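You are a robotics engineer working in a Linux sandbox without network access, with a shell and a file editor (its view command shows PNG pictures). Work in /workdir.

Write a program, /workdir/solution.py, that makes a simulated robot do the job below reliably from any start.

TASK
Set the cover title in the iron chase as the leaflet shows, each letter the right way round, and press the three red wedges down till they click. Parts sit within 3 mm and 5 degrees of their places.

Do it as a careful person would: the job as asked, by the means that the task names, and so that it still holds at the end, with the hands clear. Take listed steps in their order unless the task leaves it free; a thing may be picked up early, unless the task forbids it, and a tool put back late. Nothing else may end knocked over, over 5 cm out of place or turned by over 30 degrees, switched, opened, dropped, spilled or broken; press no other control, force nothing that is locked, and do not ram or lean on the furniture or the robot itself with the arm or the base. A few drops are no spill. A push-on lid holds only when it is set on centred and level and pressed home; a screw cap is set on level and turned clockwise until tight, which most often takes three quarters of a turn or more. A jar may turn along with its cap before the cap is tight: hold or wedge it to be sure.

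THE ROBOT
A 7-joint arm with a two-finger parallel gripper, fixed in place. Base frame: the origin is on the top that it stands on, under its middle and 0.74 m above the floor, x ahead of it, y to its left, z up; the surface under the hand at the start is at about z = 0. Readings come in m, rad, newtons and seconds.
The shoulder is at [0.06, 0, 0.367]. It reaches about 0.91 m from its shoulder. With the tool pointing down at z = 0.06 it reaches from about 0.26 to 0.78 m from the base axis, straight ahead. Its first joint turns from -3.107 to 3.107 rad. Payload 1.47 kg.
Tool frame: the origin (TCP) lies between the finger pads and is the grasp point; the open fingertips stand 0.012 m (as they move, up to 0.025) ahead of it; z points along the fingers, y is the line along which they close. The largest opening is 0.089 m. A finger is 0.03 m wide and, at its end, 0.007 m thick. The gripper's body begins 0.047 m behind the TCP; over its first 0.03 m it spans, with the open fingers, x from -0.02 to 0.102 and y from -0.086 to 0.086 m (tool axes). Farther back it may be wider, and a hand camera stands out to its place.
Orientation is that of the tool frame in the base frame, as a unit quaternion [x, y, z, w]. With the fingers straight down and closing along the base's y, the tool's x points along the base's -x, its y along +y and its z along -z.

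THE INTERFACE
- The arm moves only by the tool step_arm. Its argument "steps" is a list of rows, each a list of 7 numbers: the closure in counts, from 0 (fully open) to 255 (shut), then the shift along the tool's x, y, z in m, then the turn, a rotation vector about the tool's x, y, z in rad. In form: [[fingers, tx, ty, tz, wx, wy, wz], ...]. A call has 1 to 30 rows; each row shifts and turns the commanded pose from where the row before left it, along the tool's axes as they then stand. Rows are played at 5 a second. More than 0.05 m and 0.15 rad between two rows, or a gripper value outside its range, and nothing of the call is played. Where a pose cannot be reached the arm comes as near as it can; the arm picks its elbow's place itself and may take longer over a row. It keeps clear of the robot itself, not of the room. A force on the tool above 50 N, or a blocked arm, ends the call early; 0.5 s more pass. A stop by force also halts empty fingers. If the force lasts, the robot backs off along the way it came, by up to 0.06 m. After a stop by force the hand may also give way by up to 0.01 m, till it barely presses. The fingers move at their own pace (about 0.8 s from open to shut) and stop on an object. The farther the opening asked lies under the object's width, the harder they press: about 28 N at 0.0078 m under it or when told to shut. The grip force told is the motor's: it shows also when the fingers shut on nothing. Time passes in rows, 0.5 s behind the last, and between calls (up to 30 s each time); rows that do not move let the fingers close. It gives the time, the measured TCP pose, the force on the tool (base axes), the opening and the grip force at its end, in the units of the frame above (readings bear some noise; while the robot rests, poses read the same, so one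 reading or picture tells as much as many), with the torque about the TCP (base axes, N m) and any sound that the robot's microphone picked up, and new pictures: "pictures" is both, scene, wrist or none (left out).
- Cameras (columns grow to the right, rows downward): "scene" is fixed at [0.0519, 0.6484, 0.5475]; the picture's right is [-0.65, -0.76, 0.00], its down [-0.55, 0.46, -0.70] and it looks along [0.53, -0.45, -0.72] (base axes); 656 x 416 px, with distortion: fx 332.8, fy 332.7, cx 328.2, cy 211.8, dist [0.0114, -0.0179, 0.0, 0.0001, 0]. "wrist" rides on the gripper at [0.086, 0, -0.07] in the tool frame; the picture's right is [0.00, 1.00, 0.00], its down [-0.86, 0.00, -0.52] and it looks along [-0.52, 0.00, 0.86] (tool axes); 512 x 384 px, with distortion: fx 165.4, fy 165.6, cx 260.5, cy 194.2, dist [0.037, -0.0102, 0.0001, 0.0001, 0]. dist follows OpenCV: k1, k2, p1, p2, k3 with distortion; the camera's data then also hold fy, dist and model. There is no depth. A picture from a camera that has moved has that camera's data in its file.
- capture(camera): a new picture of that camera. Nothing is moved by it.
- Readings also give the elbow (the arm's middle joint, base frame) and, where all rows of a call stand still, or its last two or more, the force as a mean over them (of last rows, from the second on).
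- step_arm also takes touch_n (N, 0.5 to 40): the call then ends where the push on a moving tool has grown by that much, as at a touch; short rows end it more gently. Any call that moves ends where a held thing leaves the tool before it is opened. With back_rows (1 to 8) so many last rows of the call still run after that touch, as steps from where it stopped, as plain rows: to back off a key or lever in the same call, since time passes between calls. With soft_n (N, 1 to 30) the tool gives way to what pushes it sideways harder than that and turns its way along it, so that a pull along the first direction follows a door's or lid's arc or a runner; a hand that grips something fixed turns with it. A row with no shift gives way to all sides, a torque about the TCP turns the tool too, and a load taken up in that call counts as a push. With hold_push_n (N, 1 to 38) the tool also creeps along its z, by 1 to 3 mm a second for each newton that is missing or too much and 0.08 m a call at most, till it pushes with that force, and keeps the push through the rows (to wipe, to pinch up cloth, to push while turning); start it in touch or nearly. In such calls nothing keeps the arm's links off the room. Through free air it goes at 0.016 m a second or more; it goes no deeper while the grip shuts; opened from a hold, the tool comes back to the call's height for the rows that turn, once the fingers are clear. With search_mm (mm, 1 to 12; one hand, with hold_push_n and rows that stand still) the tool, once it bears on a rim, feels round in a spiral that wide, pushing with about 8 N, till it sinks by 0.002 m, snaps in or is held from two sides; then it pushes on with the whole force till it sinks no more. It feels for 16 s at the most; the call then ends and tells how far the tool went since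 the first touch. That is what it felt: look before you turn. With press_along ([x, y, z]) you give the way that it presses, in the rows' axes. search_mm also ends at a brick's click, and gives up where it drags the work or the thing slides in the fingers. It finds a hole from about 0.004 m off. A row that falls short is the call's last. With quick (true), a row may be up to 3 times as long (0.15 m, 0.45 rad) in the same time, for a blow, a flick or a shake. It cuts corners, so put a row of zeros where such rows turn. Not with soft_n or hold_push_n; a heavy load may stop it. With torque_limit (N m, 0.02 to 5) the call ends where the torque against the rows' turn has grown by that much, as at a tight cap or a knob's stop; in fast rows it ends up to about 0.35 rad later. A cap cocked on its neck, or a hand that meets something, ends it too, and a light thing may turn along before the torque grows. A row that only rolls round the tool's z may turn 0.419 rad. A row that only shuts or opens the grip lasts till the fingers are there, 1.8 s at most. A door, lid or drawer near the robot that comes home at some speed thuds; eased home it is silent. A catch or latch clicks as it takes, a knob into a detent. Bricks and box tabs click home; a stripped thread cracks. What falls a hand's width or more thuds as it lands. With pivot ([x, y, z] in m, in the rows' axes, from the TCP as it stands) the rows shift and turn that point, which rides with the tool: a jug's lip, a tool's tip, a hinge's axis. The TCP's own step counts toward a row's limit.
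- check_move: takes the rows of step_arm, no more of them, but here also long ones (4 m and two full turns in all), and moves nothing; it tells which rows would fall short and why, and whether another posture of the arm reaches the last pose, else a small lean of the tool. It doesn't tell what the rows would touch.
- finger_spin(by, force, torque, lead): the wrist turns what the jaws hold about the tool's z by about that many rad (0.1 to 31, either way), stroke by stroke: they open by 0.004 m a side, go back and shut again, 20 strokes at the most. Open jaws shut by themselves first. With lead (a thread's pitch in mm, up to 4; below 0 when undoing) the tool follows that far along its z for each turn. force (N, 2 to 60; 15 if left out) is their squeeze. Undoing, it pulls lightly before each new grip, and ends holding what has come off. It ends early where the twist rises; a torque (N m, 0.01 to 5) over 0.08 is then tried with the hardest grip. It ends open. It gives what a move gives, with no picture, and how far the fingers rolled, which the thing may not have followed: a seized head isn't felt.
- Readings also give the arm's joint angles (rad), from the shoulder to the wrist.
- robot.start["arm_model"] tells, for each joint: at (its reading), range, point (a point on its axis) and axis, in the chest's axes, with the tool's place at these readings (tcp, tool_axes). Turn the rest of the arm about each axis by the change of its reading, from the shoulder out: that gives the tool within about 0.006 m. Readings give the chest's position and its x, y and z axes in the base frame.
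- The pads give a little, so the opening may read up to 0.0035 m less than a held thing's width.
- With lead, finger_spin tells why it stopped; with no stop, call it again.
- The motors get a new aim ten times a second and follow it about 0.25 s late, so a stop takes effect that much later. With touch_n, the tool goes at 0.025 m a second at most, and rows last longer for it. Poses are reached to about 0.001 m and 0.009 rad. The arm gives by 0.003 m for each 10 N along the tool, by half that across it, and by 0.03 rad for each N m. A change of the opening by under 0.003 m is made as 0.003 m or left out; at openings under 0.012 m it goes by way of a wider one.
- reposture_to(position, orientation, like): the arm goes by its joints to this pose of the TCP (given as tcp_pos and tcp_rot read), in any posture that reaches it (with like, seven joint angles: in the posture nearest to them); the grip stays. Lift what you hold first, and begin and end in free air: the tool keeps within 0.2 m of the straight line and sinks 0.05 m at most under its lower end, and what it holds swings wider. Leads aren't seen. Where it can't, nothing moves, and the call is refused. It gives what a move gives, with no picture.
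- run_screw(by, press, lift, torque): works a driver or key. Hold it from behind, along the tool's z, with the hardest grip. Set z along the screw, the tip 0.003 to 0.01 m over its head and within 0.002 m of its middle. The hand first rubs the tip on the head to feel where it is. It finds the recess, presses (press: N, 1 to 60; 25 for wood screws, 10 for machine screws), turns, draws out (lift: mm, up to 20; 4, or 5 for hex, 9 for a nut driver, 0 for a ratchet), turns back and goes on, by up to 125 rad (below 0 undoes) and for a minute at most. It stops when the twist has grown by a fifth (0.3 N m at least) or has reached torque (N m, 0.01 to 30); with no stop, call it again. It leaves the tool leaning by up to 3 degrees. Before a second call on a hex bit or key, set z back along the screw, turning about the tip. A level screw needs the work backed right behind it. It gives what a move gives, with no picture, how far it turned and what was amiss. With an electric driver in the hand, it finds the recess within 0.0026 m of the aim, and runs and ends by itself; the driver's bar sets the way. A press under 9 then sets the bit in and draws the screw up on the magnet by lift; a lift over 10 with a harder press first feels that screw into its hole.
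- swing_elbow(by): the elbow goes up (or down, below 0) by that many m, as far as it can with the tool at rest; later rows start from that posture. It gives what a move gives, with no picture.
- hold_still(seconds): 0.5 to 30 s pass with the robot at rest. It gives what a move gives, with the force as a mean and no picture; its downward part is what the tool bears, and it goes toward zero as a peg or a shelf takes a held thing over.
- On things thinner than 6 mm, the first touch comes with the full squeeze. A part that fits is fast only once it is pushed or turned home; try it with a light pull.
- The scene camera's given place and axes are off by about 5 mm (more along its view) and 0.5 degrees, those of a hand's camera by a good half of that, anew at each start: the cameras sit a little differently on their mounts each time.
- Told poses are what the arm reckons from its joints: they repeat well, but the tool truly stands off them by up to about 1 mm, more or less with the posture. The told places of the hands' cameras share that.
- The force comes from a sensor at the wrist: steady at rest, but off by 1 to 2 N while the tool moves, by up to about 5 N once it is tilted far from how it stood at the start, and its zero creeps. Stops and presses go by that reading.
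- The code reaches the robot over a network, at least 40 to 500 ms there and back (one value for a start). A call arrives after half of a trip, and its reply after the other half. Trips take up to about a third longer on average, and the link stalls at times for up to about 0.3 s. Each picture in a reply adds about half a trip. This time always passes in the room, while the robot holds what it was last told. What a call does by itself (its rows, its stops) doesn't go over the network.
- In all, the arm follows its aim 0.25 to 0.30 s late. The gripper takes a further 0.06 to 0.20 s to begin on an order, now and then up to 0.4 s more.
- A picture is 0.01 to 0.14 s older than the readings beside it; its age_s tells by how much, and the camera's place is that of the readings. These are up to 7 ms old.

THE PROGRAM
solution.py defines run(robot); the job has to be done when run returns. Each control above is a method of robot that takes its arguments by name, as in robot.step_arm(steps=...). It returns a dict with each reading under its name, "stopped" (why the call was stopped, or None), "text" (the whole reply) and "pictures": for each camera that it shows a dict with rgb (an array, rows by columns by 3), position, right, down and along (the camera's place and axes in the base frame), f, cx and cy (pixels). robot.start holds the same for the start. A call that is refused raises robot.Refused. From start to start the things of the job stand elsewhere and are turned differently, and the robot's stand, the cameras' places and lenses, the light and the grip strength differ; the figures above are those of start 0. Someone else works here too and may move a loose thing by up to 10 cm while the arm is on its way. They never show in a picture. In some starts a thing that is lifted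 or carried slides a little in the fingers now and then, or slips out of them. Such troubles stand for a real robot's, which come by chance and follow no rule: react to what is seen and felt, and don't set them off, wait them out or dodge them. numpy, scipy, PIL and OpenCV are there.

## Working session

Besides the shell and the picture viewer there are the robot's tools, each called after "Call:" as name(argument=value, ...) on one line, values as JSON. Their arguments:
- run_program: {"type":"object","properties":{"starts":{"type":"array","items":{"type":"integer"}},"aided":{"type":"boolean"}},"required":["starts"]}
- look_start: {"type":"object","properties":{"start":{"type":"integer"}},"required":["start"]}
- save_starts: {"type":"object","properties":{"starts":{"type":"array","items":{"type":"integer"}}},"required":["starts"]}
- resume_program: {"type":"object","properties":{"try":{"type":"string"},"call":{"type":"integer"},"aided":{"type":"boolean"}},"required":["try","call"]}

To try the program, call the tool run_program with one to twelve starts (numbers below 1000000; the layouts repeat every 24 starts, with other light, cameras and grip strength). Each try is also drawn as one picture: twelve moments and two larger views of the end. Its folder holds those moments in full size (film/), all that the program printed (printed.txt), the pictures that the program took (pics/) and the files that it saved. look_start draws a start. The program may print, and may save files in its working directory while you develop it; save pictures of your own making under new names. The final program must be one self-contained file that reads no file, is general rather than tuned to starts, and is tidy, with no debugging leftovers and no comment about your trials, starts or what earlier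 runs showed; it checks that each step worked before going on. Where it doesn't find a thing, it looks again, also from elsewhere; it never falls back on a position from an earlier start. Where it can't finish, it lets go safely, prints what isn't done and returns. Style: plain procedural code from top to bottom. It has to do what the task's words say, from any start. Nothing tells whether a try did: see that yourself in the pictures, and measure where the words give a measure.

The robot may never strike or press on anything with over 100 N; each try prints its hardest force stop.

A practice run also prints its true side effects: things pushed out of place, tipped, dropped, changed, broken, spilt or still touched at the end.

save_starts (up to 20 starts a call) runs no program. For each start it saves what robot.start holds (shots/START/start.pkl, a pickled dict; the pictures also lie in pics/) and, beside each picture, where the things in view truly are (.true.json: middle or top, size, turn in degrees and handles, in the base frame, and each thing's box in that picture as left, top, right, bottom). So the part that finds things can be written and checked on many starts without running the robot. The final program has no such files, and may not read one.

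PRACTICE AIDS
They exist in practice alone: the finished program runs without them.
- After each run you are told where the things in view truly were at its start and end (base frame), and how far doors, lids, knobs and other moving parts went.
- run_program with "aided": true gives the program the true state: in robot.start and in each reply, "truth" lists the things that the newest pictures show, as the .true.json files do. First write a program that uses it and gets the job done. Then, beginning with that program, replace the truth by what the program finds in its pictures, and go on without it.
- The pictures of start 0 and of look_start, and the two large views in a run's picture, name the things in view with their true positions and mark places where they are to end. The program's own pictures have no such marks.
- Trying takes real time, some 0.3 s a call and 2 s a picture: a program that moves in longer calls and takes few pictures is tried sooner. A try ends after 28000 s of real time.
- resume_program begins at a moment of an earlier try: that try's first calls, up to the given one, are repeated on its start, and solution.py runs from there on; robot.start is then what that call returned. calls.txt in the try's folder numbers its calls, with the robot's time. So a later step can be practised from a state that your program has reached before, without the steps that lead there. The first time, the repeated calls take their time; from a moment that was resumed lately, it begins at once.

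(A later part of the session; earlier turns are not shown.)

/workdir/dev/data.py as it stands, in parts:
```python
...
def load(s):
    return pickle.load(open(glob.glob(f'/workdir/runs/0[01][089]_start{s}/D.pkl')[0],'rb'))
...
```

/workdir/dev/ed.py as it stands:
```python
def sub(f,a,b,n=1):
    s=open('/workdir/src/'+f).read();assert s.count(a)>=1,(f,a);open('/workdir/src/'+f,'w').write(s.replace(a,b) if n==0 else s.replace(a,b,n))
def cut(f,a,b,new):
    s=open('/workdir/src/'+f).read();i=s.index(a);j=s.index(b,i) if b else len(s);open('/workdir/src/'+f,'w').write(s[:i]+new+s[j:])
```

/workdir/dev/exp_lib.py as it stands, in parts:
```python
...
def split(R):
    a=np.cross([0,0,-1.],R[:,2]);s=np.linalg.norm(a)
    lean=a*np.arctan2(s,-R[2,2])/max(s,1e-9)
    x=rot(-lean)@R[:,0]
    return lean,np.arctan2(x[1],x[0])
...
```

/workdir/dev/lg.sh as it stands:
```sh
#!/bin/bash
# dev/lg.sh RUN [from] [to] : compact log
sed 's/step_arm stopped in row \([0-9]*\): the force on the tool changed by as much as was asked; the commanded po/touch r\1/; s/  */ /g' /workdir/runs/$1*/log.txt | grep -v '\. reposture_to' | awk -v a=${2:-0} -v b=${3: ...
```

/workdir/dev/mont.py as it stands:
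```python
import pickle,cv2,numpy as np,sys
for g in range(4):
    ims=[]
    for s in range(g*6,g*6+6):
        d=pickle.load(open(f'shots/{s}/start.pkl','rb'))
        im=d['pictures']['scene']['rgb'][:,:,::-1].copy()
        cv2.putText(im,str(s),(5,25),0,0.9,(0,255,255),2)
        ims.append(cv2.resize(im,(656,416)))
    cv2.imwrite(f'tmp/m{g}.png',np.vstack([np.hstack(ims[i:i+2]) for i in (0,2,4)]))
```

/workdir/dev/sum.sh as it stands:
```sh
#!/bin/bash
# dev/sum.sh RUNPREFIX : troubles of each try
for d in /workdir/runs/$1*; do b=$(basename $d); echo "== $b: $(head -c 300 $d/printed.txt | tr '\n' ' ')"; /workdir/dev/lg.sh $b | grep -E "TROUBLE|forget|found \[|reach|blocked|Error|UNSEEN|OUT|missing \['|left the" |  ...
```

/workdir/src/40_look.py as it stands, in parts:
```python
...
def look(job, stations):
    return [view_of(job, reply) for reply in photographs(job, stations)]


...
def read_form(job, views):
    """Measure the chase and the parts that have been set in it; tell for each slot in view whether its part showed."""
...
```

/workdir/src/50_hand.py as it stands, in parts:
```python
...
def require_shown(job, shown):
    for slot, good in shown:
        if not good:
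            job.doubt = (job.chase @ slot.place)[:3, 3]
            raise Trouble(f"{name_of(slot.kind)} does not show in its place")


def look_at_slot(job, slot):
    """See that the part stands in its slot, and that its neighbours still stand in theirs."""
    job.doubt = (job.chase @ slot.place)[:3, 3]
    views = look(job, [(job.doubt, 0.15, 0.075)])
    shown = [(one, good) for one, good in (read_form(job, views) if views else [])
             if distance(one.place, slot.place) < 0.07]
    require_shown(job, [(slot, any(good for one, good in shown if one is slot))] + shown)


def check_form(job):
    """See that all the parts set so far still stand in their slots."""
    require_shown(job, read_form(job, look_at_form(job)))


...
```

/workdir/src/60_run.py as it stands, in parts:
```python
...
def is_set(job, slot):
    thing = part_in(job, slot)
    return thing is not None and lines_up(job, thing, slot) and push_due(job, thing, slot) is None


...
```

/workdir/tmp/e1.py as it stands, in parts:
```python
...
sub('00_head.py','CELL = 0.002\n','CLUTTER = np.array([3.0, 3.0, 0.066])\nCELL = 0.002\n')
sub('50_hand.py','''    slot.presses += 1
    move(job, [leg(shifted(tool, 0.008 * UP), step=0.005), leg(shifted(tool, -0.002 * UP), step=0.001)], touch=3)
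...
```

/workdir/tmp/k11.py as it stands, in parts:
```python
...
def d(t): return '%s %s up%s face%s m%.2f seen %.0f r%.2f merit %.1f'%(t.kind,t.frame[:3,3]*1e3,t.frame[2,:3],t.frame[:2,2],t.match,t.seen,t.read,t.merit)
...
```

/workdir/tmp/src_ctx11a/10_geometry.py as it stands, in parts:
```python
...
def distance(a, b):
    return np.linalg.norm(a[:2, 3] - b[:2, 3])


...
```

Call:
run_program(starts=[310,298,304,308,305,303,301,293])

```text
start 310: the program ran to its end; ended at 1458 s after 645 calls; force stops 0; side effects: none; picture: runs/053_start310/film.png
truly, at the start (base frame, m): iron chase middle [0.239, 0.342, 0.014], turned -11.0 degrees; letter n block middle [0.297, 0.5, 0.018], turned -11.0 degrees; letter e block middle [0.168, 0.69, 0.018], turned 105.0 degrees; letter d block middle [0.436, 0.215, 0.018], turned -18.0 degrees; letter r block middle [0.438, 0.713, 0.018], turned 130.0 degrees; letter a block middle [0.219, 0.699, 0.018], turned -99.0 degrees; letter g block middle [0.267, 0.549, 0.018], turned -81.0 degrees; flower block middle [0.464, 0.398, 0.018], turned -109.0 degrees; letter y block middle [0.149, 0.561, 0.016], turned -28.0 degrees; letter r block middle [0.431, 0.524, 0.018], turned 174.0 degrees; letter a block middle [0.271, 0.711, 0.018], turned 78.0 degrees; letter i block middle [0.135, 0.613, 0.006], turned 167.0 degrees; letter d block middle [0.355, 0.545, 0.018], turned -24.0 degrees; flower block middle [0.232, 0.205, 0.018], turned -161.0 degrees; long bar middle [0.34, 0.06, 0.015], turned -54.0 degrees; long bar middle [0.198, 0.116, 0.015], turned 93.0 degrees
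truly, at the end (base frame, m): iron chase middle [0.239, 0.343, 0.014], turned -11.0 degrees; letter n block middle [0.174, 0.384, 0.021], turned -11.0 degrees; letter e block middle [0.193, 0.38, 0.021], turned -11.0 degrees; letter d block middle [0.259, 0.329, 0.021], turned -11.0 degrees; letter r block middle [0.203, 0.34, 0.021], turned -11.0 degrees; letter a block middle [0.257, 0.368, 0.021], turned -11.0 degrees; letter g block middle [0.279, 0.364, 0.021], turned -11.0 degrees; flower block middle [0.276, 0.326, 0.021], turned 169.0 degrees; letter y block middle [0.182, 0.344, 0.021], turned -11.0 degrees; letter r block middle [0.235, 0.372, 0.021], turned -11.0 degrees; letter a block middle [0.225, 0.336, 0.021], turned -11.0 degrees; letter i block middle [0.242, 0.332, 0.021], turned -11.0 degrees; letter d block middle [0.214, 0.376, 0.021], turned -11.0 degrees; flower block middle [0.164, 0.347, 0.021], turned 169.0 degrees; long bar middle [0.216, 0.314, 0.018], turned -11.0 degrees; long bar middle [0.231, 0.396, 0.018], turned -11.0 degrees
Looking again: there is no way to grip the long bar.
Looking again: there is no way to grip the long bar.
The title is set and the wedges have clicked.
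cpu 95 mem 338 real 1981 s, sim 1458 s, troubles 2

start 298: the program ran to its end; ended at 1385 s after 605 calls; force stops 0; side effects: none; picture: runs/053_start298/film.png
truly, at the start (base frame, m): iron chase middle [0.291, 0.257, 0.014], turned -90.0 degrees; letter n block middle [0.441, 0.255, 0.018], turned 87.0 degrees; letter e block middle [0.155, 0.524, 0.018], turned -59.0 degrees; letter d block middle [0.468, 0.626, 0.018], turned -107.0 degrees; letter r block middle [0.333, 0.486, 0.018], turned -15.0 degrees; letter a block middle [0.402, 0.35, 0.018], turned -78.0 degrees; letter g block middle [0.447, 0.506, 0.018], turned -71.0 degrees; flower block middle [0.251, 0.124, 0.018], turned -141.0 degrees; letter y block middle [0.2, 0.394, 0.018], turned 46.0 degrees; letter r block middle [0.207, 0.687, 0.018], turned 151.0 degrees; letter a block middle [0.347, 0.387, 0.018], turned -139.0 degrees; letter i block middle [0.294, 0.684, 0.018], turned -51.0 degrees; letter d block middle [0.394, 0.3, 0.018], turned -174.0 degrees; flower block middle [0.331, 0.526, 0.018], turned -81.0 degrees; long bar middle [0.368, 0.068, 0.015], turned -141.0 degrees; long bar middle [0.196, -0.057, 0.015], turned -96.0 degrees
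truly, at the end (base frame, m): iron chase middle [0.292, 0.258, 0.014], turned -90.0 degrees; letter n block middle [0.321, 0.33, 0.021], turned 90.0 degrees; letter e block middle [0.321, 0.31, 0.021], turned -90.0 degrees; letter d block middle [0.283, 0.236, 0.021], turned -90.0 degrees; letter r block middle [0.321, 0.268, 0.021], turned -90.0 degrees; letter a block middle [0.321, 0.245, 0.021], turned -90.0 degrees; letter g block middle [0.321, 0.222, 0.021], turned -90.0 degrees; flower block middle [0.283, 0.333, 0.021], turned -90.0 degrees; letter y block middle [0.283, 0.315, 0.021], turned -90.0 degrees; letter r block middle [0.283, 0.293, 0.021], turned -90.0 degrees; letter a block middle [0.283, 0.27, 0.021], turned -90.0 degrees; letter i block middle [0.283, 0.253, 0.021], turned -90.0 degrees; letter d block middle [0.321, 0.289, 0.021], turned -90.0 degrees; flower block middle [0.283, 0.218, 0.021], turned -90.0 degrees; long bar middle [0.344, 0.276, 0.018], turned -90.0 degrees; long bar middle [0.26, 0.276, 0.018], turned -90.0 degrees
The title is set and the wedges have clicked.
cpu 84 mem 334 real 1802 s, sim 1385 s, troubles 0

start 304: the program ran to its end; ended at 1998 s after 802 calls; force stops 0; side effects: none; picture: runs/053_start304/film.png
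truly, at the start (base frame, m): iron chase middle [0.383, 0.057, 0.014], turned -87.0 degrees; letter n block middle [0.205, 0.116, 0.018], turned 106.0 degrees; letter e block middle [0.369, 0.289, 0.018], turned 142.0 degrees; letter d block middle [0.052, 0.302, 0.018], turned 114.0 degrees; letter r block middle [0.261, 0.255, 0.018], turned 30.0 degrees; letter a block middle [0.18, 0.335, 0.018], turned 156.0 degrees; letter g block middle [0.234, 0.381, 0.018], turned -122.0 degrees; flower block middle [0.144, 0.427, 0.018], turned -165.0 degrees; letter y block middle [0.223, 0.489, 0.012], turned 57.0 degrees; letter r block middle [0.163, 0.139, 0.018], turned -73.0 degrees; letter a block middle [0.067, 0.395, 0.018], turned 60.0 degrees; letter i block middle [0.173, 0.047, 0.018], turned -12.0 degrees; letter d block middle [0.231, 0.292, 0.018], turned -139.0 degrees; flower block middle [0.19, -0.001, 0.007], turned -40.0 degrees; long bar middle [0.535, -0.035, 0.015], turned -137.0 degrees; long bar middle [0.487, -0.148, 0.015], turned -27.0 degrees
truly, at the end (base frame, m): iron chase middle [0.383, 0.058, 0.014], turned -87.0 degrees; letter n block middle [0.408, 0.131, 0.021], turned -87.0 degrees; letter e block middle [0.409, 0.111, 0.021], turned -87.0 degrees; letter d block middle [0.375, 0.035, 0.021], turned -87.0 degrees; letter r block middle [0.411, 0.069, 0.021], turned -87.0 degrees; letter a block middle [0.412, 0.046, 0.021], turned -87.0 degrees; letter g block middle [0.413, 0.024, 0.021], turned -87.0 degrees; flower block middle [0.37, 0.132, 0.021], turned -87.0 degrees; letter y block middle [0.371, 0.114, 0.021], turned -87.0 degrees; letter r block middle [0.372, 0.092, 0.021], turned -87.0 degrees; letter a block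 middle [0.373, 0.07, 0.021], turned -87.0 degrees; letter i block middle [0.374, 0.052, 0.021], turned 93.0 degrees; letter d block middle [0.41, 0.09, 0.021], turned -87.0 degrees; flower block middle [0.376, 0.018, 0.021], turned 93.0 degrees; long bar middle [0.433, 0.078, 0.018], turned -87.0 degrees; long bar middle [0.35, 0.074, 0.018], turned -87.0 degrees
Looking again: the letter N is not where it was.
Looking again: the letter I is not where it was.
The title is set and the wedges have clicked.
cpu 159 mem 360 real 2562 s, sim 1998 s, troubles 2

start 308: the program ran to its end; ended at 1294 s after 557 calls; force stops 0; side effects: none; picture: runs/053_start308/film.png
truly, at the start (base frame, m): iron chase middle [0.3, 0.29, 0.014], turned -90.0 degrees; letter n block middle [0.156, 0.626, 0.018], turned 69.0 degrees; letter e block middle [0.168, 0.327, 0.018], turned 18.0 degrees; letter d block middle [0.412, 0.456, 0.018], turned -175.0 degrees; letter r block middle [0.344, 0.511, 0.018], turned -12.0 degrees; letter a block middle [0.459, 0.291, 0.018], turned -69.0 degrees; letter g block middle [0.33, 0.629, 0.018], turned -173.0 degrees; flower block middle [0.431, 0.203, 0.018], turned -116.0 degrees; letter y block middle [0.415, 0.597, 0.018], turned 62.0 degrees; letter r block middle [0.278, 0.471, 0.018], turned 62.0 degrees; letter a block middle [0.145, 0.438, 0.015], turned 121.0 degrees; letter i block middle [0.43, 0.403, 0.018], turned 127.0 degrees; letter d block middle [0.139, 0.526, 0.012], turned -5.0 degrees; flower block middle [0.197, 0.443, 0.018], turned -111.0 degrees; long bar middle [0.386, -0.024, 0.015], turned 172.0 degrees; long bar middle [0.31, 0.07, 0.015], turned -92.0 degrees
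truly, at the end (base frame, m): iron chase middle [0.301, 0.29, 0.014], turned -90.0 degrees; letter n block middle [0.329, 0.362, 0.021], turned 90.0 degrees; letter e block middle [0.329, 0.342, 0.021], turned -90.0 degrees; letter d block middle [0.329, 0.321, 0.021], turned -90.0 degrees; letter r block middle [0.291, 0.325, 0.021], turned -90.0 degrees; letter a block middle [0.329, 0.277, 0.021], turned -90.0 degrees; letter g block middle [0.329, 0.255, 0.021], turned -90.0 degrees; flower block middle [0.291, 0.365, 0.021], turned -90.0 degrees; letter y block middle [0.291, 0.347, 0.021], turned -90.0 degrees; letter r block middle [0.329, 0.3, 0.021], turned -90.0 degrees; letter a block middle [0.291, 0.303, 0.021], turned -90.0 degrees; letter i block middle [0.291, 0.285, 0.021], turned 90.0 degrees; letter d block middle [0.291, 0.268, 0.021], turned -90.0 degrees; flower block middle [0.291, 0.251, 0.021], turned -90.0 degrees; long bar middle [0.269, 0.308, 0.018], turned -90.0 degrees; long bar middle [0.352, 0.308, 0.018], turned -90.0 degrees
The title is set and the wedges have clicked.
cpu 79 mem 332 real 1820 s, sim 1294 s, troubles 0

start 305: the program ran to its end; ended at 1840 s after 781 calls; force stops 0; side effects: none; picture: runs/053_start305/film.png
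truly, at the start (base frame, m): iron chase middle [0.378, 0.083, 0.014], turned -35.0 degrees; letter n block middle [0.675, 0.309, 0.018], turned 171.0 degrees; letter e block middle [0.607, -0.027, 0.018], turned -22.0 degrees; letter d block middle [0.495, -0.116, 0.018], turned -26.0 degrees; letter r block middle [0.556, 0.25, 0.018], turned 81.0 degrees; letter a block middle [0.608, 0.402, 0.017], turned 79.0 degrees; letter g block middle [0.793, 0.186, 0.018], turned -8.0 degrees; flower block middle [0.7, 0.08, 0.018], turned 132.0 degrees; letter y block middle [0.398, -0.129, 0.018], turned -121.0 degrees; letter r block middle [0.458, 0.185, 0.018], turned -162.0 degrees; letter a block middle [0.545, -0.055, 0.018], turned 64.0 degrees; letter i block middle [0.764, 0.062, 0.006], turned -73.0 degrees; letter d block middle [0.686, 0.194, 0.018], turned 118.0 degrees; flower block middle [0.723, 0.039, 0.016], turned 73.0 degrees; long bar middle [0.304, -0.381, 0.008], turned 45.0 degrees; long bar middle [0.262, -0.221, 0.015], turned 24.0 degrees
truly, at the end (base frame, m): iron chase middle [0.379, 0.083, 0.014], turned -35.0 degrees; letter n block middle [0.336, 0.148, 0.021], turned 145.0 degrees; letter e block middle [0.353, 0.137, 0.021], turned -35.0 degrees; letter d block middle [0.369, 0.125, 0.021], turned -35.0 degrees; letter r block middle [0.345, 0.096, 0.021], turned -35.0 degrees; letter a block middle [0.363, 0.083, 0.021], turned -35.0 degrees; letter g block middle [0.424, 0.086, 0.021], turned -35.0 degrees; flower block middle [0.312, 0.119, 0.021], turned 145.0 degrees; letter y block middle [0.327, 0.108, 0.021], turned -35.0 degrees; letter r block middle [0.387, 0.112, 0.021], turned -35.0 degrees; letter a block middle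 [0.406, 0.1, 0.021], turned -35.0 degrees; letter i block middle [0.377, 0.073, 0.021], turned 145.0 degrees; letter d block middle [0.391, 0.063, 0.021], turned -35.0 degrees; flower block middle [0.406, 0.053, 0.021], turned -35.0 degrees; long bar middle [0.346, 0.067, 0.018], turned -35.0 degrees; long bar middle [0.394, 0.135, 0.018], turned -35.0 degrees
Looking again: there is no room to slide the thin strip.
The title is set and the wedges have clicked.
cpu 116 mem 339 real 2440 s, sim 1840 s, troubles 1

start 303: the program ran to its end; ended at 1611 s after 646 calls; force stops 0; side effects: none; picture: runs/053_start303/film.png
truly, at the start (base frame, m): iron chase middle [0.3, 0.19, 0.014], turned -90.0 degrees; letter n block middle [0.191, 0.291, 0.018], turned 7.0 degrees; letter e block middle [0.437, 0.144, 0.018], turned 148.0 degrees; letter d block middle [0.229, 0.485, 0.018], turned 120.0 degrees; letter r block middle [0.415, 0.364, 0.018], turned 174.0 degrees; letter a block middle [0.449, 0.241, 0.018], turned 141.0 degrees; letter g block middle [0.132, 0.519, 0.011], turned 178.0 degrees; flower block middle [0.3, 0.449, 0.018], turned -4.0 degrees; letter y block middle [0.247, 0.61, 0.018], turned 153.0 degrees; letter r block middle [0.144, 0.434, 0.015], turned -37.0 degrees; letter a block middle [0.423, 0.46, 0.018], turned -165.0 degrees; letter i block middle [0.295, 0.326, 0.018], turned -147.0 degrees; letter d block middle [0.147, 0.588, 0.016], turned 139.0 degrees; flower block middle [0.37, 0.493, 0.018], turned -162.0 degrees; long bar middle [0.426, -0.278, 0.008], turned 176.0 degrees; long bar middle [0.145, 0.249, 0.009], turned 90.0 degrees
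truly, at the end (base frame, m): iron chase middle [0.301, 0.19, 0.014], turned -90.0 degrees; letter n block middle [0.329, 0.261, 0.021], turned 90.0 degrees; letter e block middle [0.329, 0.241, 0.021], turned -90.0 degrees; letter d block middle [0.33, 0.221, 0.021], turned -90.0 degrees; letter r block middle [0.33, 0.199, 0.021], turned -90.0 degrees; letter a block middle [0.33, 0.177, 0.021], turned -90.0 degrees; letter g block middle [0.33, 0.154, 0.021], turned -90.0 degrees; flower block middle [0.291, 0.264, 0.021], turned 90.0 degrees; letter y block middle [0.291, 0.246, 0.021], turned -90.0 degrees; letter r block middle [0.291, 0.224, 0.021], turned -90.0 degrees; letter a block middle [0.292, 0.202, 0.021], turned -90.0 degrees; letter i block middle [0.292, 0.184, 0.021], turned -90.0 degrees; letter d block middle [0.292, 0.168, 0.021], turned -90.0 degrees; flower block middle [0.292, 0.15, 0.021], turned -90.0 degrees; long bar middle [0.269, 0.207, 0.018], turned 90.0 degrees; long bar middle [0.352, 0.207, 0.018], turned 90.0 degrees
Looking again: the letter R does not show in its place.
The title is set and the wedges have clicked.
cpu 101 mem 337 real 2129 s, sim 1611 s, troubles 1

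start 301: the program ran to its end; ended at 1561 s after 649 calls; force stops 0; side effects: none; picture: runs/053_start301/film.png
truly, at the start (base frame, m): iron chase middle [0.325, 0.247, 0.014], turned -162.0 degrees; letter n block middle [0.377, 0.597, 0.018], turned -144.0 degrees; letter e block middle [0.203, 0.388, 0.018], turned -84.0 degrees; letter d block middle [0.212, 0.624, 0.018], turned 117.0 degrees; letter r block middle [0.129, 0.643, 0.011], turned 173.0 degrees; letter a block middle [0.457, 0.391, 0.018], turned 12.0 degrees; letter g block middle [0.199, 0.484, 0.018], turned -111.0 degrees; flower block middle [0.346, 0.398, 0.018], turned -20.0 degrees; letter y block middle [0.193, 0.73, 0.018], turned -157.0 degrees; letter r block middle [0.455, 0.706, 0.018], turned 147.0 degrees; letter a block middle [0.337, 0.518, 0.018], turned 27.0 degrees; letter i block middle [0.27, 0.471, 0.018], turned 5.0 degrees; letter d block middle [0.143, 0.363, 0.015], turned 54.0 degrees; flower block middle [0.169, 0.565, 0.018], turned -49.0 degrees; long bar middle [0.467, -0.01, 0.015], turned -114.0 degrees; long bar middle [0.307, -0.037, 0.015], turned 7.0 degrees
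truly, at the end (base frame, m): iron chase middle [0.326, 0.247, 0.014], turned -162.0 degrees; letter n block middle [0.403, 0.242, 0.021], turned -162.0 degrees; letter e block middle [0.384, 0.236, 0.021], turned -162.0 degrees; letter d block middle [0.302, 0.249, 0.021], turned -162.0 degrees; letter r block middle [0.356, 0.267, 0.021], turned -162.0 degrees; letter a block middle [0.322, 0.216, 0.021], turned -162.0 degrees; letter g block middle [0.3, 0.209, 0.021], turned -162.0 degrees; flower block middle [0.394, 0.279, 0.021], turned 18.0 degrees; letter y block middle [0.377, 0.274, 0.021], turned -162.0 degrees; letter r block middle [0.344, 0.223, 0.021], turned -162.0 degrees; letter a block middle [0.334, 0.26, 0.021], turned -162.0 degrees; letter i block middle [0.318, 0.255, 0.021], turned 18.0 degrees; letter d block middle [0.364, 0.23, 0.021], turned -162.0 degrees; flower block middle [0.285, 0.244, 0.021], turned -162.0 degrees; long bar middle [0.332, 0.283, 0.018], turned 18.0 degrees; long bar middle [0.358, 0.204, 0.018], turned 18.0 degrees
Looking again: the letter A is not where it was.
The title is set and the wedges have clicked.
cpu 104 mem 339 real 2106 s, sim 1560 s, troubles 1

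start 293: the program ran to its end; ended at 1838 s after 671 calls; force stops 0; side effects: none; picture: runs/053_start293/film.png
truly, at the start (base frame, m): iron chase middle [0.295, 0.296, 0.014], turned -90.0 degrees; letter n block middle [0.424, 0.329, 0.018], turned 38.0 degrees; letter e block middle [0.381, 0.722, 0.018], turned 132.0 degrees; letter d block middle [0.431, 0.382, 0.018], turned 116.0 degrees; letter r block middle [0.182, 0.418, 0.018], turned 134.0 degrees; letter a block middle [0.156, 0.524, 0.018], turned 97.0 degrees; letter g block middle [0.323, 0.703, 0.018], turned -30.0 degrees; flower block middle [0.497, 0.621, 0.007], turned 25.0 degrees; letter y block middle [0.15, 0.317, 0.018], turned -77.0 degrees; letter r block middle [0.153, 0.659, 0.018], turned -49.0 degrees; letter a block middle [0.201, 0.674, 0.018], turned 170.0 degrees; letter i block middle [0.303, 0.424, 0.018], turned 180.0 degrees; letter d block middle [0.312, 0.521, 0.018], turned -39.0 degrees; flower block middle [0.249, 0.45, 0.018], turned 130.0 degrees; long bar middle [0.286, 0.066, 0.015], turned 13.0 degrees; long bar middle [0.283, 0.163, 0.015], turned -178.0 degrees
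truly, at the end (base frame, m): iron chase middle [0.296, 0.297, 0.014], turned -90.0 degrees; letter n block middle [0.325, 0.368, 0.021], turned 90.0 degrees; letter e block middle [0.325, 0.348, 0.021], turned -90.0 degrees; letter d block middle [0.325, 0.328, 0.021], turned -90.0 degrees; letter r block middle [0.325, 0.306, 0.021], turned -90.0 degrees; letter a block middle [0.324, 0.284, 0.021], turned -90.0 degrees; letter g block middle [0.324, 0.261, 0.021], turned -90.0 degrees; flower block middle [0.286, 0.257, 0.021], turned 90.0 degrees; letter y block middle [0.287, 0.353, 0.021], turned -90.0 degrees; letter r block middle [0.287, 0.331, 0.021], turned -90.0 degrees; letter a block middle [0.287, 0.309, 0.021], turned -90.0 degrees; letter i block middle [0.286, 0.292, 0.021], turned -90.0 degrees; letter d block middle [0.286, 0.275, 0.021], turned -90.0 degrees; flower block middle [0.287, 0.372, 0.021], turned 90.0 degrees; long bar middle [0.264, 0.314, 0.018], turned -90.0 degrees; long bar middle [0.347, 0.314, 0.018], turned -90.0 degrees
The title is set and the wedges have clicked.
cpu 99 mem 342 real 2342 s, sim 1837 s, troubles 0
```

```bash
cd /workdir; dev/sum.sh 053 12 150; for r in 305 303; do n=$(dev/lg.sh 053_start$r | grep TROUBLE | head -1 | awk '{print $1}'); echo "--- $r"; dev/lg.sh 053_start$r $((n-32)) $((n+22)) | cut -c1-160; done
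```

```text
== 053_start293: The title is set and the wedges have clicked. cpu 99 mem 342 real 2342 s, sim 1837 s, troubles 0 
 38 109.0 forget [short wedge [357.8 -96.5 16.0] m0.79 r0.00]
 46 130.1 forget [short wedge [499.6 -90.3 8.5] up[-0.0 1.0 0.3] m0.86 r0.00]
 54 151.1 forget [long wedge [ 238.7 -146.2 16.0] m0.82 r0.00]
 64 176.7 forget [* [496.9 620.5 6.9] up[-1.0 0.0 0.0] m0.68 r0.00]
 133 369.6 forget [E [375.0 461.2 17.5] m0.72 r0.00]
 243 681.3 forget [G [180.3 461.6 17.5] m0.72 r0.00]
 443 1221.7 forget [* [285.2 461.3 13.0] up[-1.0 0.0 -0.0] m0.71 r0.00]
 469 1291.6 forget [* [285.4 460.7 17.5] m0.67 r0.00]
 603 1672.1 forget [short wedge [345.6 550.4 15.8] m0.76 r0.00]
== 053_start298: The title is set and the wedges have clicked. cpu 84 mem 334 real 1802 s, sim 1385 s, troubles 0 
 38 89.1 forget [short wedge [ 383.0 -104.3 16.0] m0.77 r0.00]
 46 106.3 forget [short wedge [ 325.0 -202.7 14.0] up[-0.2 -0.0 1.0] m0.75 r0.00]
 54 123.9 forget [long wedge [ 278.1 -102.2 16.0] m0.79 r0.00]
 186 423.4 forget [A [280.6 423.5 17.5] m0.64 r0.00]
 362 842.0 forget [I [281.1 423.3 17.5] m0.66 r0.00]
 406 941.3 forget [D [280.9 422.9 17.5] m0.68 r0.00]
== 053_start301: Looking again: the letter A is not where it was. The title is set and the wedges have clicked. cpu 104 mem 339 real 2106 s, sim 1560 s, troubles 1 
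 38 94.9 forget [short wedge [408.4 -70.2 16.2] m0.78 r0.00]
 46 112.8 forget [short wedge [ 371.1 -121.9 16.0] m0.80 r0.00]
 54 131.2 forget [long wedge [ 270.3 -184.5 8.5] up[-0.0 1.0 0.3] m0.82 r0.00]
 62 149.4 forget [D [142.0 361.8 15.1] up[ 0.1 -0.2 1.0] m0.68 r0.64]
 70 169.7 forget [R [129.2 642.2 10.8] up[1.0 0.0 0.0] m0.78 r0.00]
 185 459.8 forget [R [274.2 394.9 17.5] m0.71 r0.00]
 209 518.5 forget [A [456.3 389.7 17.6] m0.65 r0.87]
 209 518.5 T refresh : the letter A is not where it was
 216 532.0 scan for ['A', 'A'] found [A [437.9 437.5 17.7] m0.70 r0.92]
 326 799.7 forget [Y [304.7 394.9 17.5] m0.70 r0.00]
 372 914.1 forget [R [425.3 500.6 17.5] m0.64 r0.00]
 594 1450.6 forget [long wedge [380.1 528.9 15.8] m0.81 r0.00]
== 053_start303: Looking again: the letter R does not show in its place. The title is set and the wedges have clicked. cpu 101 mem 337 real 2129 s, sim 1611 s, troubles 1 
 38 100.6 forget [short wedge [ 368.7 -208.9 15.8] m0.80 r0.00]
 46 119.1 forget [short wedge [ 433.9 -135.8 15.8] m0.83 r0.00]
 54 137.7 forget [long wedge [ 216.0 -136.7 15.8] m0.83 r0.00]
 63 157.1 forget [R [143.6 432.6 15.9] up[0.2 0.1 1.0] m0.62 r0.64]
 71 177.8 forget [G [131.9 517.9 11.1] up[ 1.0 0.0 -0.0] m0.78 r0.00]
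 246 619.2 forget [G [200.2 504.5 17.5] m0.67 r0.00]
 365 914.9 form RUNSEEN (9)
 365 914.9 T look_at_slot : the letter R does not show in its place
== 053_start304: Looking again: the letter N is not where it was. Looking again: the letter I is not where it was. The title is set and the wedges have clicked. cpu 159 mem 360 real 2562 s, sim 1998 s, troubles 2 
 39 110.7 forget [short wedge [ 611.3 -141.5 15.9] m0.77 r0.00]
 47 130.1 forget [short wedge [ 695.2 -131.8 15.8] m0.81 r0.00]
 55 149.4 forget [long wedge [ 575.5 -256.2 15.9] m0.81 r0.00]
 64 170.6 forget [R [162.6 138.0 17.8] m0.54 r0.58]
 72 191.3 forget [I [195.8 1.9 9.1] up[-1.0 0.0 -0.0] m0.61 r0.51]
 82 219.4 forget [* [174.0 46.6 16.9] up[ 0.0 -0.0 -1.0] m0.56 r0.00]
 82 219.4 mount [ 2.0 0.9 -4.0] [-0.1 0.1 -0.1] missing ['P'] 22
 106 283.7 forget [N [204.8 115.6 18.0] m0.54 r0.73]
 106 283.7 T refresh : the letter N is not where it was
 114 297.4 scan for ['N', 'P'] found [N [227.1 32.7 17.6] m0.58 r0.71] [P [130.1 172.7 17.5] m0.56 r0.59]
 125 319.4 forget [P [130.1 172.7 17.5] m0.56 r0.59]
 147 374.1 forget [N [513.0 -81.1 17.5] m0.58 r0.00]
== 053_start305: Looking again: there is no room to slide the thin strip. The title is set and the wedges have clicked. cpu 116 mem 339 real 2440 s, sim 1840 s, troubles 1 
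 38 90.0 forget [short wedge [ 253.2 -327.0 15.9] m0.80 r0.00]
 46 107.5 forget [short wedge [ 143.4 -301.4 16.0] m0.80 r0.00]
 54 125.6 forget [long wedge [ 127.1 -195.1 15.9] m0.80 r0.00]
 65 148.3 forget [I [763.5 62.8 6.1] up[-1.0 -0.0 0.0] m0.68 r0.00]
 135 315.5 forget [E [538.2 36.8 17.5] m0.63 r0.00]
 186 444.2 forget [D [527.8 27.0 17.5] m0.68 r0.00]
 274 656.4 forget [G [539.9 143.3 17.5] m0.66 r0.00]
 440 1064.2 forget [I [540.4 142.3 12.0] up[-1.0 -0.0 -0.0] m0.63 r0.00]
 466 1120.5 forget [I [606.0 289.7 17.5] m0.64 r0.00]
 535 1274.7 forget [* [538.6 36.8 17.5] m0.56 r0.00]
 683 1639.9 T slide : there is no room to slide the thin strip
 727 1741.7 forget [long wedge [527.6 5.2 15.8] m0.81 r0.00]
== 053_start308: The title is set and the wedges have clicked. cpu 79 mem 332 real 1820 s, sim 1294 s, troubles 0 
 38 91.5 forget [short wedge [ 404.9 -112.0 15.9] m0.82 r0.00]
 46 108.9 forget [short wedge [349.7 -99.7 15.9] m0.81 r0.00]
 54 126.5 forget [long wedge [ 276.1 -140.7 15.8] m0.84 r0.00]
 470 1126.0 form NUNSEEN (17)
== 053_start310: Looking again: there is no way to grip the long bar. Looking again: there is no way to grip the long bar. The title is set and the wedges have clicked. cpu 95 mem 338 real 1981 s, sim 1458 s, troubles 2 
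 38 94.0 forget [short wedge [420.1 -46.6 16.0] m0.81 r0.00]
 46 111.2 forget [short wedge [ 342.1 -111.6 15.9] m0.83 r0.00]
 54 128.7 forget [long wedge [ 230.2 -117.5 15.9] m0.82 r0.00]
 63 147.1 forget [I [138.5 612.6 5.8] up[-1.0 0.0 -0.0] m0.70 r0.42]
 67 157.0 T pick : there is no way to grip the long bar
 70 161.8 T pick : there is no way to grip the long bar
 85 206.9 forget [long bar [253.6 93.4 15.0] m0.79 r0.00]
 85 206.9 scan for ['long bar', 'long bar'] found [long bar [225.7 104.8 15.4] up[-0.0 0.2 1.0] m0.80 r0.00]
 348 806.3 forget [R [293.0 466.8 17.5] m0.73 r0.00]
 392 903.8 forget [A [290.1 470.3 17.5] m0.72 r0.00]
 439 1012.6 forget [I [334.8 454.6 17.5] m0.74 r0.00]
 609 1399.6 form NUNSEEN (19)
--- 305
 651 1564.0 ! touch r18 [-1.3 0.9 -0.6]
 652 1571.9 pushed to [ 5.3 1.3 -0.0] force [-1.6 -0.0 -0.6]
 652 1571.9 push [side bar [433.4 57.6 18.0] m0.77 r0.00]
 656 1579.9 ! touch r13 [ 0.1 1.3 -0.7]
 657 1586.3 pushed to [-1.0 1.3 -0.0] force [-0.7 1.1 -0.7]
 659 1589.0 chase [-0.1 -0.1 0.0] [0.0 0.0 0.1] match 0.79
 659 1589.0 form (4)
 659 1589.0 -> miss [-0.4 -0.0 -0.2] 0.1 deg things 23
 659 1589.0 check_form
 667 1597.3 chase [-0.3 -0.1 0.0] [ 0.0 0.0 -0.1] match 0.74
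 667 1597.3 form lo[ 0.0 -0.2 0.2] N[0.1 0.5 0.5] E[-0.4 0.4 0.6] D[-0.3 0.3 0.8] R[-0.0 0.3 0.0] A[0.1 0.5 0.5] G[0.3 0.4 1.5] th[0.0 0.5 0.1] *[0.1 0.3 0.5] Y
 667 1597.3 advance <short wedge>
 667 1597.3 inspect [short wedge [ 252.7 -327.2 15.9] m0.80 r0.00]
 670 1608.2 refresh [ 0.2 0.6 -0.0] [ 0.0 -0.0 0.4]
 670 1608.2 set_in [short wedge [ 253.3 -327.4 15.9] m0.80 r0.00] <short wedge>
 673 1615.7 refresh [-0.1 -0.0 0.1] [-0.0 0.0 0.1]
 676 1624.5 took: opening 32.0 width 31.2 q [-1.1 0.2 0.0 2.6 -0.0 0.3 -1.1]
 678 1627.7 in hand [0.0 0.0 0.0] [0.0 0.0 0.0]
 678 1627.7 chase [-0.5 0.0 -0.0] [-0.0 0.0 0.2] match 0.74
 679 1627.7 ! touch r22 [-0.7 1.9 -0.7]
 679 1633.0 lowered: off [ 0.4 -0.1 1.1] [ 0.1 -0.0 -0.2] q [ 0.3 0.2 -0.1 3.0 -0.3 -0.1 -0.5]
 683 1639.9 chase [-0.1 -0.2 -0.0] [-0.0 0.0 0.1] match 0.72
 683 1639.9 form th[0.1 4.0 4.7] *[1.8 0.4 1.0] (16)
 683 1639.9 -> miss [0.1 0.1 0.1] 0.5 deg things 23
 683 1639.9 advance <thin strip>
 683 1639.9 slide [thin strip [370.6 104.7 18.0] m0.83 r0.00]
 683 1639.9 by [-0.1 -4.0 -0.0] -5 deg
 683 1639.9 TROUBLE in slide : there is no room to slide the thin strip
 683 1639.9 recover
 683 1639.9 free_hand
 684 1639.9 . hold_still [-0.04, 0.1, 0.06, 2.88, -0.04, 0.16, -2.07]
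 684 1642.4 look_round
 690 1651.5 chase [0.4 0.6 0.0] [ 0.0 -0.0 -0.2] match 0.71
 690 1651.5 form lo[ 0.0 -0.1 0.1] N[ 0.0 -0.0 0.1] E[-0.4 0.0 0.4] D[-0.3 -0.0 0.3] R[-0.2 -0.1 0.3] A[-0.0 0.1 0.4] G[0.3 0.0 0.8] th[0.0 0.0 0.0] *[0.1 0.0 0
 690 1651.5 advance <short wedge>
 690 1651.5 inspect [short wedge [ 142.5 -301.1 15.8] m0.74 r0.00]
 692 1659.5 refresh [-0.0 0.5 0.0] [-0.0 -0.0 1.3]
 692 1659.5 set_in [short wedge [ 143.0 -300.9 15.9] m0.74 r0.00] <short wedge>
 695 1666.4 refresh [0.3 0.2 0.1] [ 0.0 0.0 -0.2]
 698 1675.4 took: opening 32.0 width 31.2 q [-1.3 0.1 -0.0 2.8 0.0 0.2 1.5]
 700 1679.7 in hand [0.0 0.0 0.0] [0.0 0.0 0.0]
 700 1679.7 chase [-0.3 -0.5 0.0] [-0.0 -0.0 -0.0] match 0.75
 701 1679.7 ! touch r23 [-0.7 2.1 0.1]
 701 1685.1 lowered: off [0.3 0.2 1.5] [ 0.3 0.1 -0.1] q [ 0.0 0.3 0.0 2.8 -0.1 0.0 -0.8]
 705 1691.0 chase [ 0.1 -0.4 0.0] [ 0.0 0.0 -0.0] match 0.75
 705 1691.0 form (4)
 705 1691.0 -> miss [ 0.1 -0.4 0.1] 0.0 deg things 23
 705 1691.0 advance <long wedge>
 705 1691.0 inspect [long wedge [ 126.6 -194.6 15.9] m0.81 r0.00]
--- 303
 334 839.7 chase [-0.5 0.0 -0.0] [ 0.0 0.0 -0.1] match 0.63
 334 839.7 form Y[ 1.7 -0.1 0.1] (3)
 334 839.7 -> miss [ 1.7 -0.1 -0.0] 0.1 deg things 23
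 334 839.7 advance <R>
 334 839.7 inspect [R [144.0 433.3 15.6] up[0.2 0.1 1.0] m0.68 r0.79]
 338 846.5 refresh [-0.8 -0.3 -0.1] [-1.1 1.3 1.6]
 338 846.5 set_in [R [143.2 433.5 15.2] up[0.2 0.1 1.0] m0.68 r0.84] <R>
 341 852.8 refresh [0.3 0.2 0.5] [ 0.0 -0.0 -0.1]
 344 862.1 took: opening 30.1 width 30.0 q [ 1.4 0.4 0.0 2.4 -0.6 0.4 -0.6]
 346 866.3 in hand [-0.0 0.6 -0.4] [ 0.2 -0.9 0.3]
 346 866.3 chase [ 0.5 -0.2 0.0] [-0.0 -0.0 0.1] match 0.78
 347 866.3 ! touch r23 [ 0.5 0.1 -0.3]
 347 871.9 lowered: off [-0.2 0.3 1.4] [-0.0 -0.0 -0.2] q [ 0.8 0.3 0.0 2.8 0.0 0.0 -0.8]
 348 871.9 ! touch r5s [ 0.5 0.2 -0.4]
 351 878.0 push [R [280.7 222.2 20.5] m0.68 r0.85]
 355 886.2 ! touch r14 [-0.5 0.5 -0.7]
 356 892.9 pushed to [2.2 0.0 0.0] force [-0.5 -0.5 -0.7]
 358 896.4 chase [-0.6 -0.1 -0.0] [ 0.0 0.0 -0.2] match 0.67
 358 896.4 form R[ 3.5 -0.0 0.5] (6)
 358 896.4 -> miss [ 3.5 -0.0 0.0] 0.5 deg things 23
 358 896.4 advance <R>
 358 896.4 push [R [291.1 221.5 20.5] m0.68 r0.85]
 362 905.2 ! touch r11 [ 0.3 -1.3 -0.6]
 363 911.6 pushed to [-0.3 -0.0 0.0] force [ 1.3 0.3 -0.6]
 365 914.9 chase [0.4 0.1 0.0] [-0.0 -0.0 0.1] match 0.78
 365 914.9 form RUNSEEN (9)
 365 914.9 TROUBLE in look_at_slot : the letter R does not show in its place
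 365 914.9 recover
 365 914.9 free_hand
 366 914.9 . hold_still [0.92, 0.28, -0.01, 2.57, 0.02, 0.29, 2.47]
 366 917.6 look_round
 372 930.3 chase [ 0.4 0.1 -0.0] [0.0 0.0 0.1] match 0.72
 372 930.3 form lo[ 0.4 -0.0 0.0] N[0.5 0.5 0.1] E[0.1 0.4 0.1] D[-0.1 0.3 0.9] R[0.0 0.2 0.1] A[-0.1 0.3 0.6] G[1.0 0.2 0.3] th[0.9 0.5 0.0] *[0.2 0.5 0.6] Y[0
 372 930.3 advance <A>
 372 930.3 inspect [A [424.2 460.0 17.4] m0.68 r0.86]
 374 935.3 refresh [ 1.0 -0.2 0.1] [ 0.0 -0.0 0.2]
 374 935.3 set_in [A [423.2 459.9 17.5] m0.68 r0.78] <A>
 377 940.3 refresh [-0.0 0.2 -0.1] [ 0.0 0.0 -0.3]
 380 949.8 took: opening 30.1 width 30.0 q [ 0.9 0.7 0.0 1.8 -0.0 0.7 0.7]
 382 953.4 in hand [-0.7 0.5 -0.4] [0.5 0.9 0.2]
 382 953.4 chase [-0.1 -0.1 0.0] [-0.0 -0.0 -0.0] match 0.78
 383 953.4 ! touch r24 [ 0.3 0.0 -0.6]
 383 959.2 lowered: off [-0.0 0.3 0.2] [ 0.1 -0.1 0.1] q [ 0.7 0.3 -0.0 2.8 -0.2 0.0 -0.7]
 384 959.2 ! touch r10 [ 0.5 -1.5 -0.4]
 387 966.5 push [A [281.7 201.0 20.5] m0.68 r0.75]
```

View /workdir/runs/053_start305/film.png

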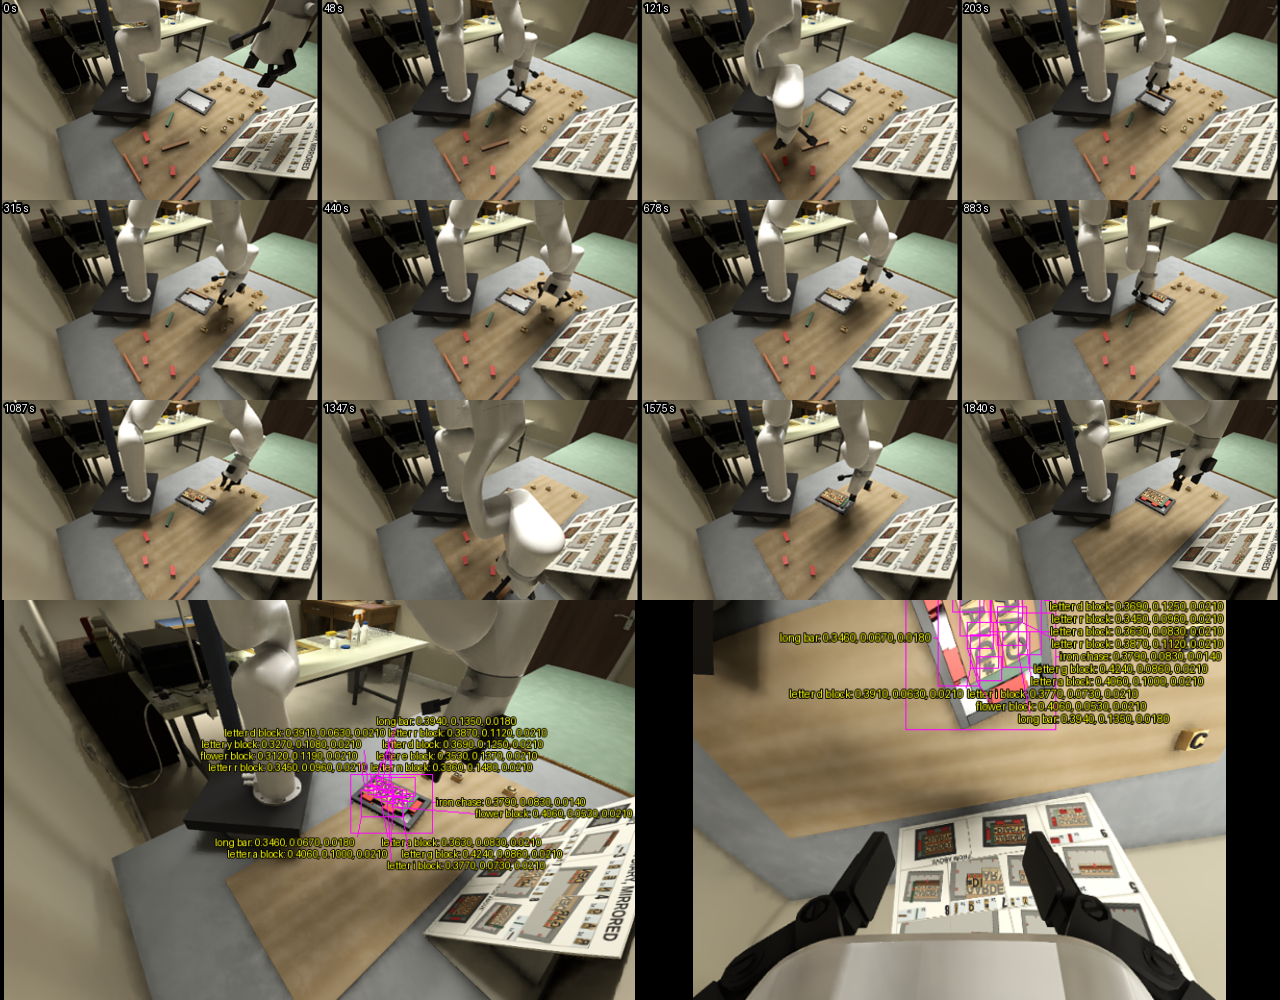

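```bash
cd /workdir && export OMP_NUM_THREADS=1 OPENBLAS_NUM_THREADS=1 && PYTHONPATH=dev python - <<'EOF'
from ed import *
cut('50_hand.py','def look_at_slot','def check_form','''def look_at_slot(job, slot):
    """See that the part stands in its slot. If another seems gone or shifted, one picture is not enough to act on."""
    job.doubt = (job.chase @ slot.place)[:3, 3]
    views = look(job, [(job.doubt, 0.15, 0.075)])
    shown = read_form(job, views) if views else []
    require_shown(job, [(slot, any(good for one, good in shown if one is slot))])
    require_shown(job, [(one, is_set(job, one) and (good or distance(one.place, slot.place) > 0.07))
                        for one, good in shown if one is not slot])


''')
EOF
ls runs/053_start293/pics | head -5; ls runs/053_start293/pics | wc -l; cat tmp/mont.py; dev/lg.sh 053_start293 | grep -E "inspect \[(N|I|\*)|identify \[(N|I|\*)"
```

```text
000_scene.json
000_scene.png
000_wrist.json
000_wrist.png
003_wrist.json
324
import sys, glob, cv2, numpy as np
run, a, b = sys.argv[1], int(sys.argv[2]), int(sys.argv[3])
fs = [f for f in sorted(glob.glob(f'runs/{run}/pics/*_wrist.png')) if a <= int(f.split('/')[-1].split('_')[0]) <= b]
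ims = []
for f in fs:
    im = cv2.resize(cv2.imread(f), (400, 300)); cv2.putText(im, f.split('/')[-1][:3], (5, 20), 0, 0.7, (0, 255, 255), 2); ims.append(im)
while len(ims) % 4: ims.append(np.zeros_like(ims[0]))
cv2.imwrite('tmp/a.png', np.vstack([np.hstack(ims[i:i + 4]) for i in range(0, len(ims), 4)]))
print(len(fs))
 54 151.1 identify [* [496.9 620.5 6.9] up[-1.0 0.0 0.0] m0.68 r0.00]
 88 249.0 inspect [N [423.3 328.2 18.1] m0.68 r0.83]
 287 800.6 inspect [* [249.0 449.6 17.5] m0.65 r0.91]
 377 1043.6 inspect [I [302.7 423.3 17.5] m0.73 r0.88]
 421 1160.7 inspect [* [496.5 620.4 7.3] up[-1.0 0.0 0.0] m0.71 r0.45]
 435 1202.3 identify [* [285.2 461.3 13.0] up[-1.0 0.0 -0.0] m0.71 r0.00]
 445 1228.9 inspect [* [285.3 461.4 13.3] up[-1.0 0.0 0.0] m0.67 r0.76]
 461 1272.3 identify [* [285.4 460.7 17.5] m0.67 r0.00]
 469 1291.6 inspect [* [285.9 458.7 18.0] m0.61 r0.84]
```

```bash
cd /workdir && export OMP_NUM_THREADS=1 OPENBLAS_NUM_THREADS=1 && cat > tmp/close.py <<'EOF'
import sys,glob,json,cv2,numpy as np
run='runs/053_start293'
def crops(a,b,P):
    out=[]
    for f in sorted(glob.glob(run+'/pics/*_wrist.png')):
        n=int(f.split('/')[-1].split('_')[0])
        if a<=n<=b:
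            j=json.load(open(f[:-4]+'.json'));d=np.array(P)-j['position']
            x,y,z=(d@np.array(j[k]) for k in ('right','down','along'))
            u,v=j['cx']+j['f']*x/z,j['cy']+j['f']*y/z
            im=cv2.getRectSubPix(cv2.imread(f),(70,70),(u,v)); im=cv2.resize(im,None,fx=4,fy=4,interpolation=cv2.INTER_CUBIC)
            im=np.clip(im*(200/np.percentile(im,97)),0,255).astype(np.uint8)
            cv2.putText(im,str(n),(4,18),0,.6,(0,255,255),2);out.append(im)
    return out
ims=crops(435,443,(.2852,.4613,.013))[:4]+crops(461,469,(.2854,.4607,.0175))[:4]+crops(88,95,(.4233,.3282,.018))[:2]+crops(377,383,(.3027,.4233,.0175))[:2]
while len(ims)%4: ims.append(ims[0]*0)
cv2.imwrite('tmp/a.png',np.vstack([np.hstack(ims[i:i+4]) for i in range(0,len(ims),4)]))
EOF
python tmp/close.py
```

```text
(no output)
```

View /workdir/tmp/a.png

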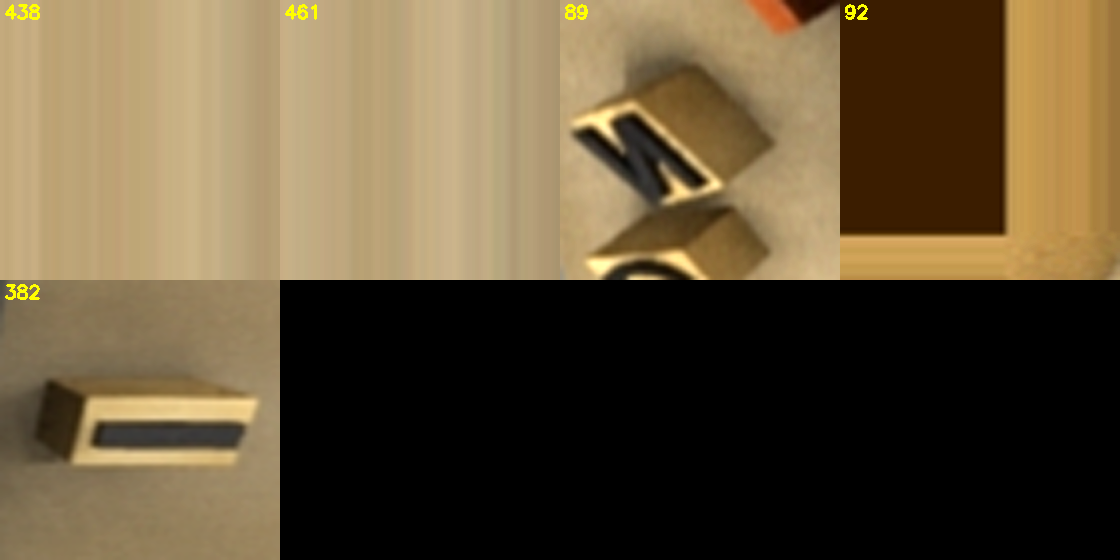

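```bash
cd /workdir && export OMP_NUM_THREADS=1 OPENBLAS_NUM_THREADS=1 && cat > tmp/close.py <<'EOF'
import sys,glob,json,cv2,pickle,numpy as np
run='runs/053_start293'
C=pickle.load(open(run+'/dbg.pkl','rb'))['calls']
files=sorted(glob.glob(run+'/pics/*_wrist.png'));J=[json.load(open(f[:-4]+'.json')) for f in files]
pos=np.array([j['position'] for j in J])
def crops(a,b,P):
    out=[]
    for n in range(a,b):
        p=C[n][2]['pictures'].get('wrist')
        if p:
            i=np.linalg.norm(pos-p['position'],axis=1).argmin();j=J[i];d=np.array(P)-j['position']
            x,y,z=(d@np.array(j[k]) for k in ('right','down','along'))
            u,v=j['cx']+j['f']*x/z,j['cy']+j['f']*y/z
            im=cv2.getRectSubPix(cv2.imread(files[i]),(70,70),(u,v)); im=cv2.resize(im,None,fx=4,fy=4,interpolation=cv2.INTER_CUBIC)
            im=np.clip(im*(200/np.percentile(im,97)),0,255).astype(np.uint8)
            cv2.putText(im,str(n),(4,18),0,.6,(0,255,255),2);out.append(im)
    return out
ims=crops(435,443,(.2852,.4613,.013))[:4]+crops(461,469,(.2854,.4607,.0175))[:4]+crops(88,95,(.4233,.3282,.018))[:2]+crops(377,383,(.3027,.4233,.0175))[:2]
while len(ims)%4: ims.append(ims[0]*0)
cv2.imwrite('tmp/a.png',np.vstack([np.hstack(ims[i:i+4]) for i in range(0,len(ims),4)]))
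EOF
python tmp/close.py
```

```text
(no output)
```

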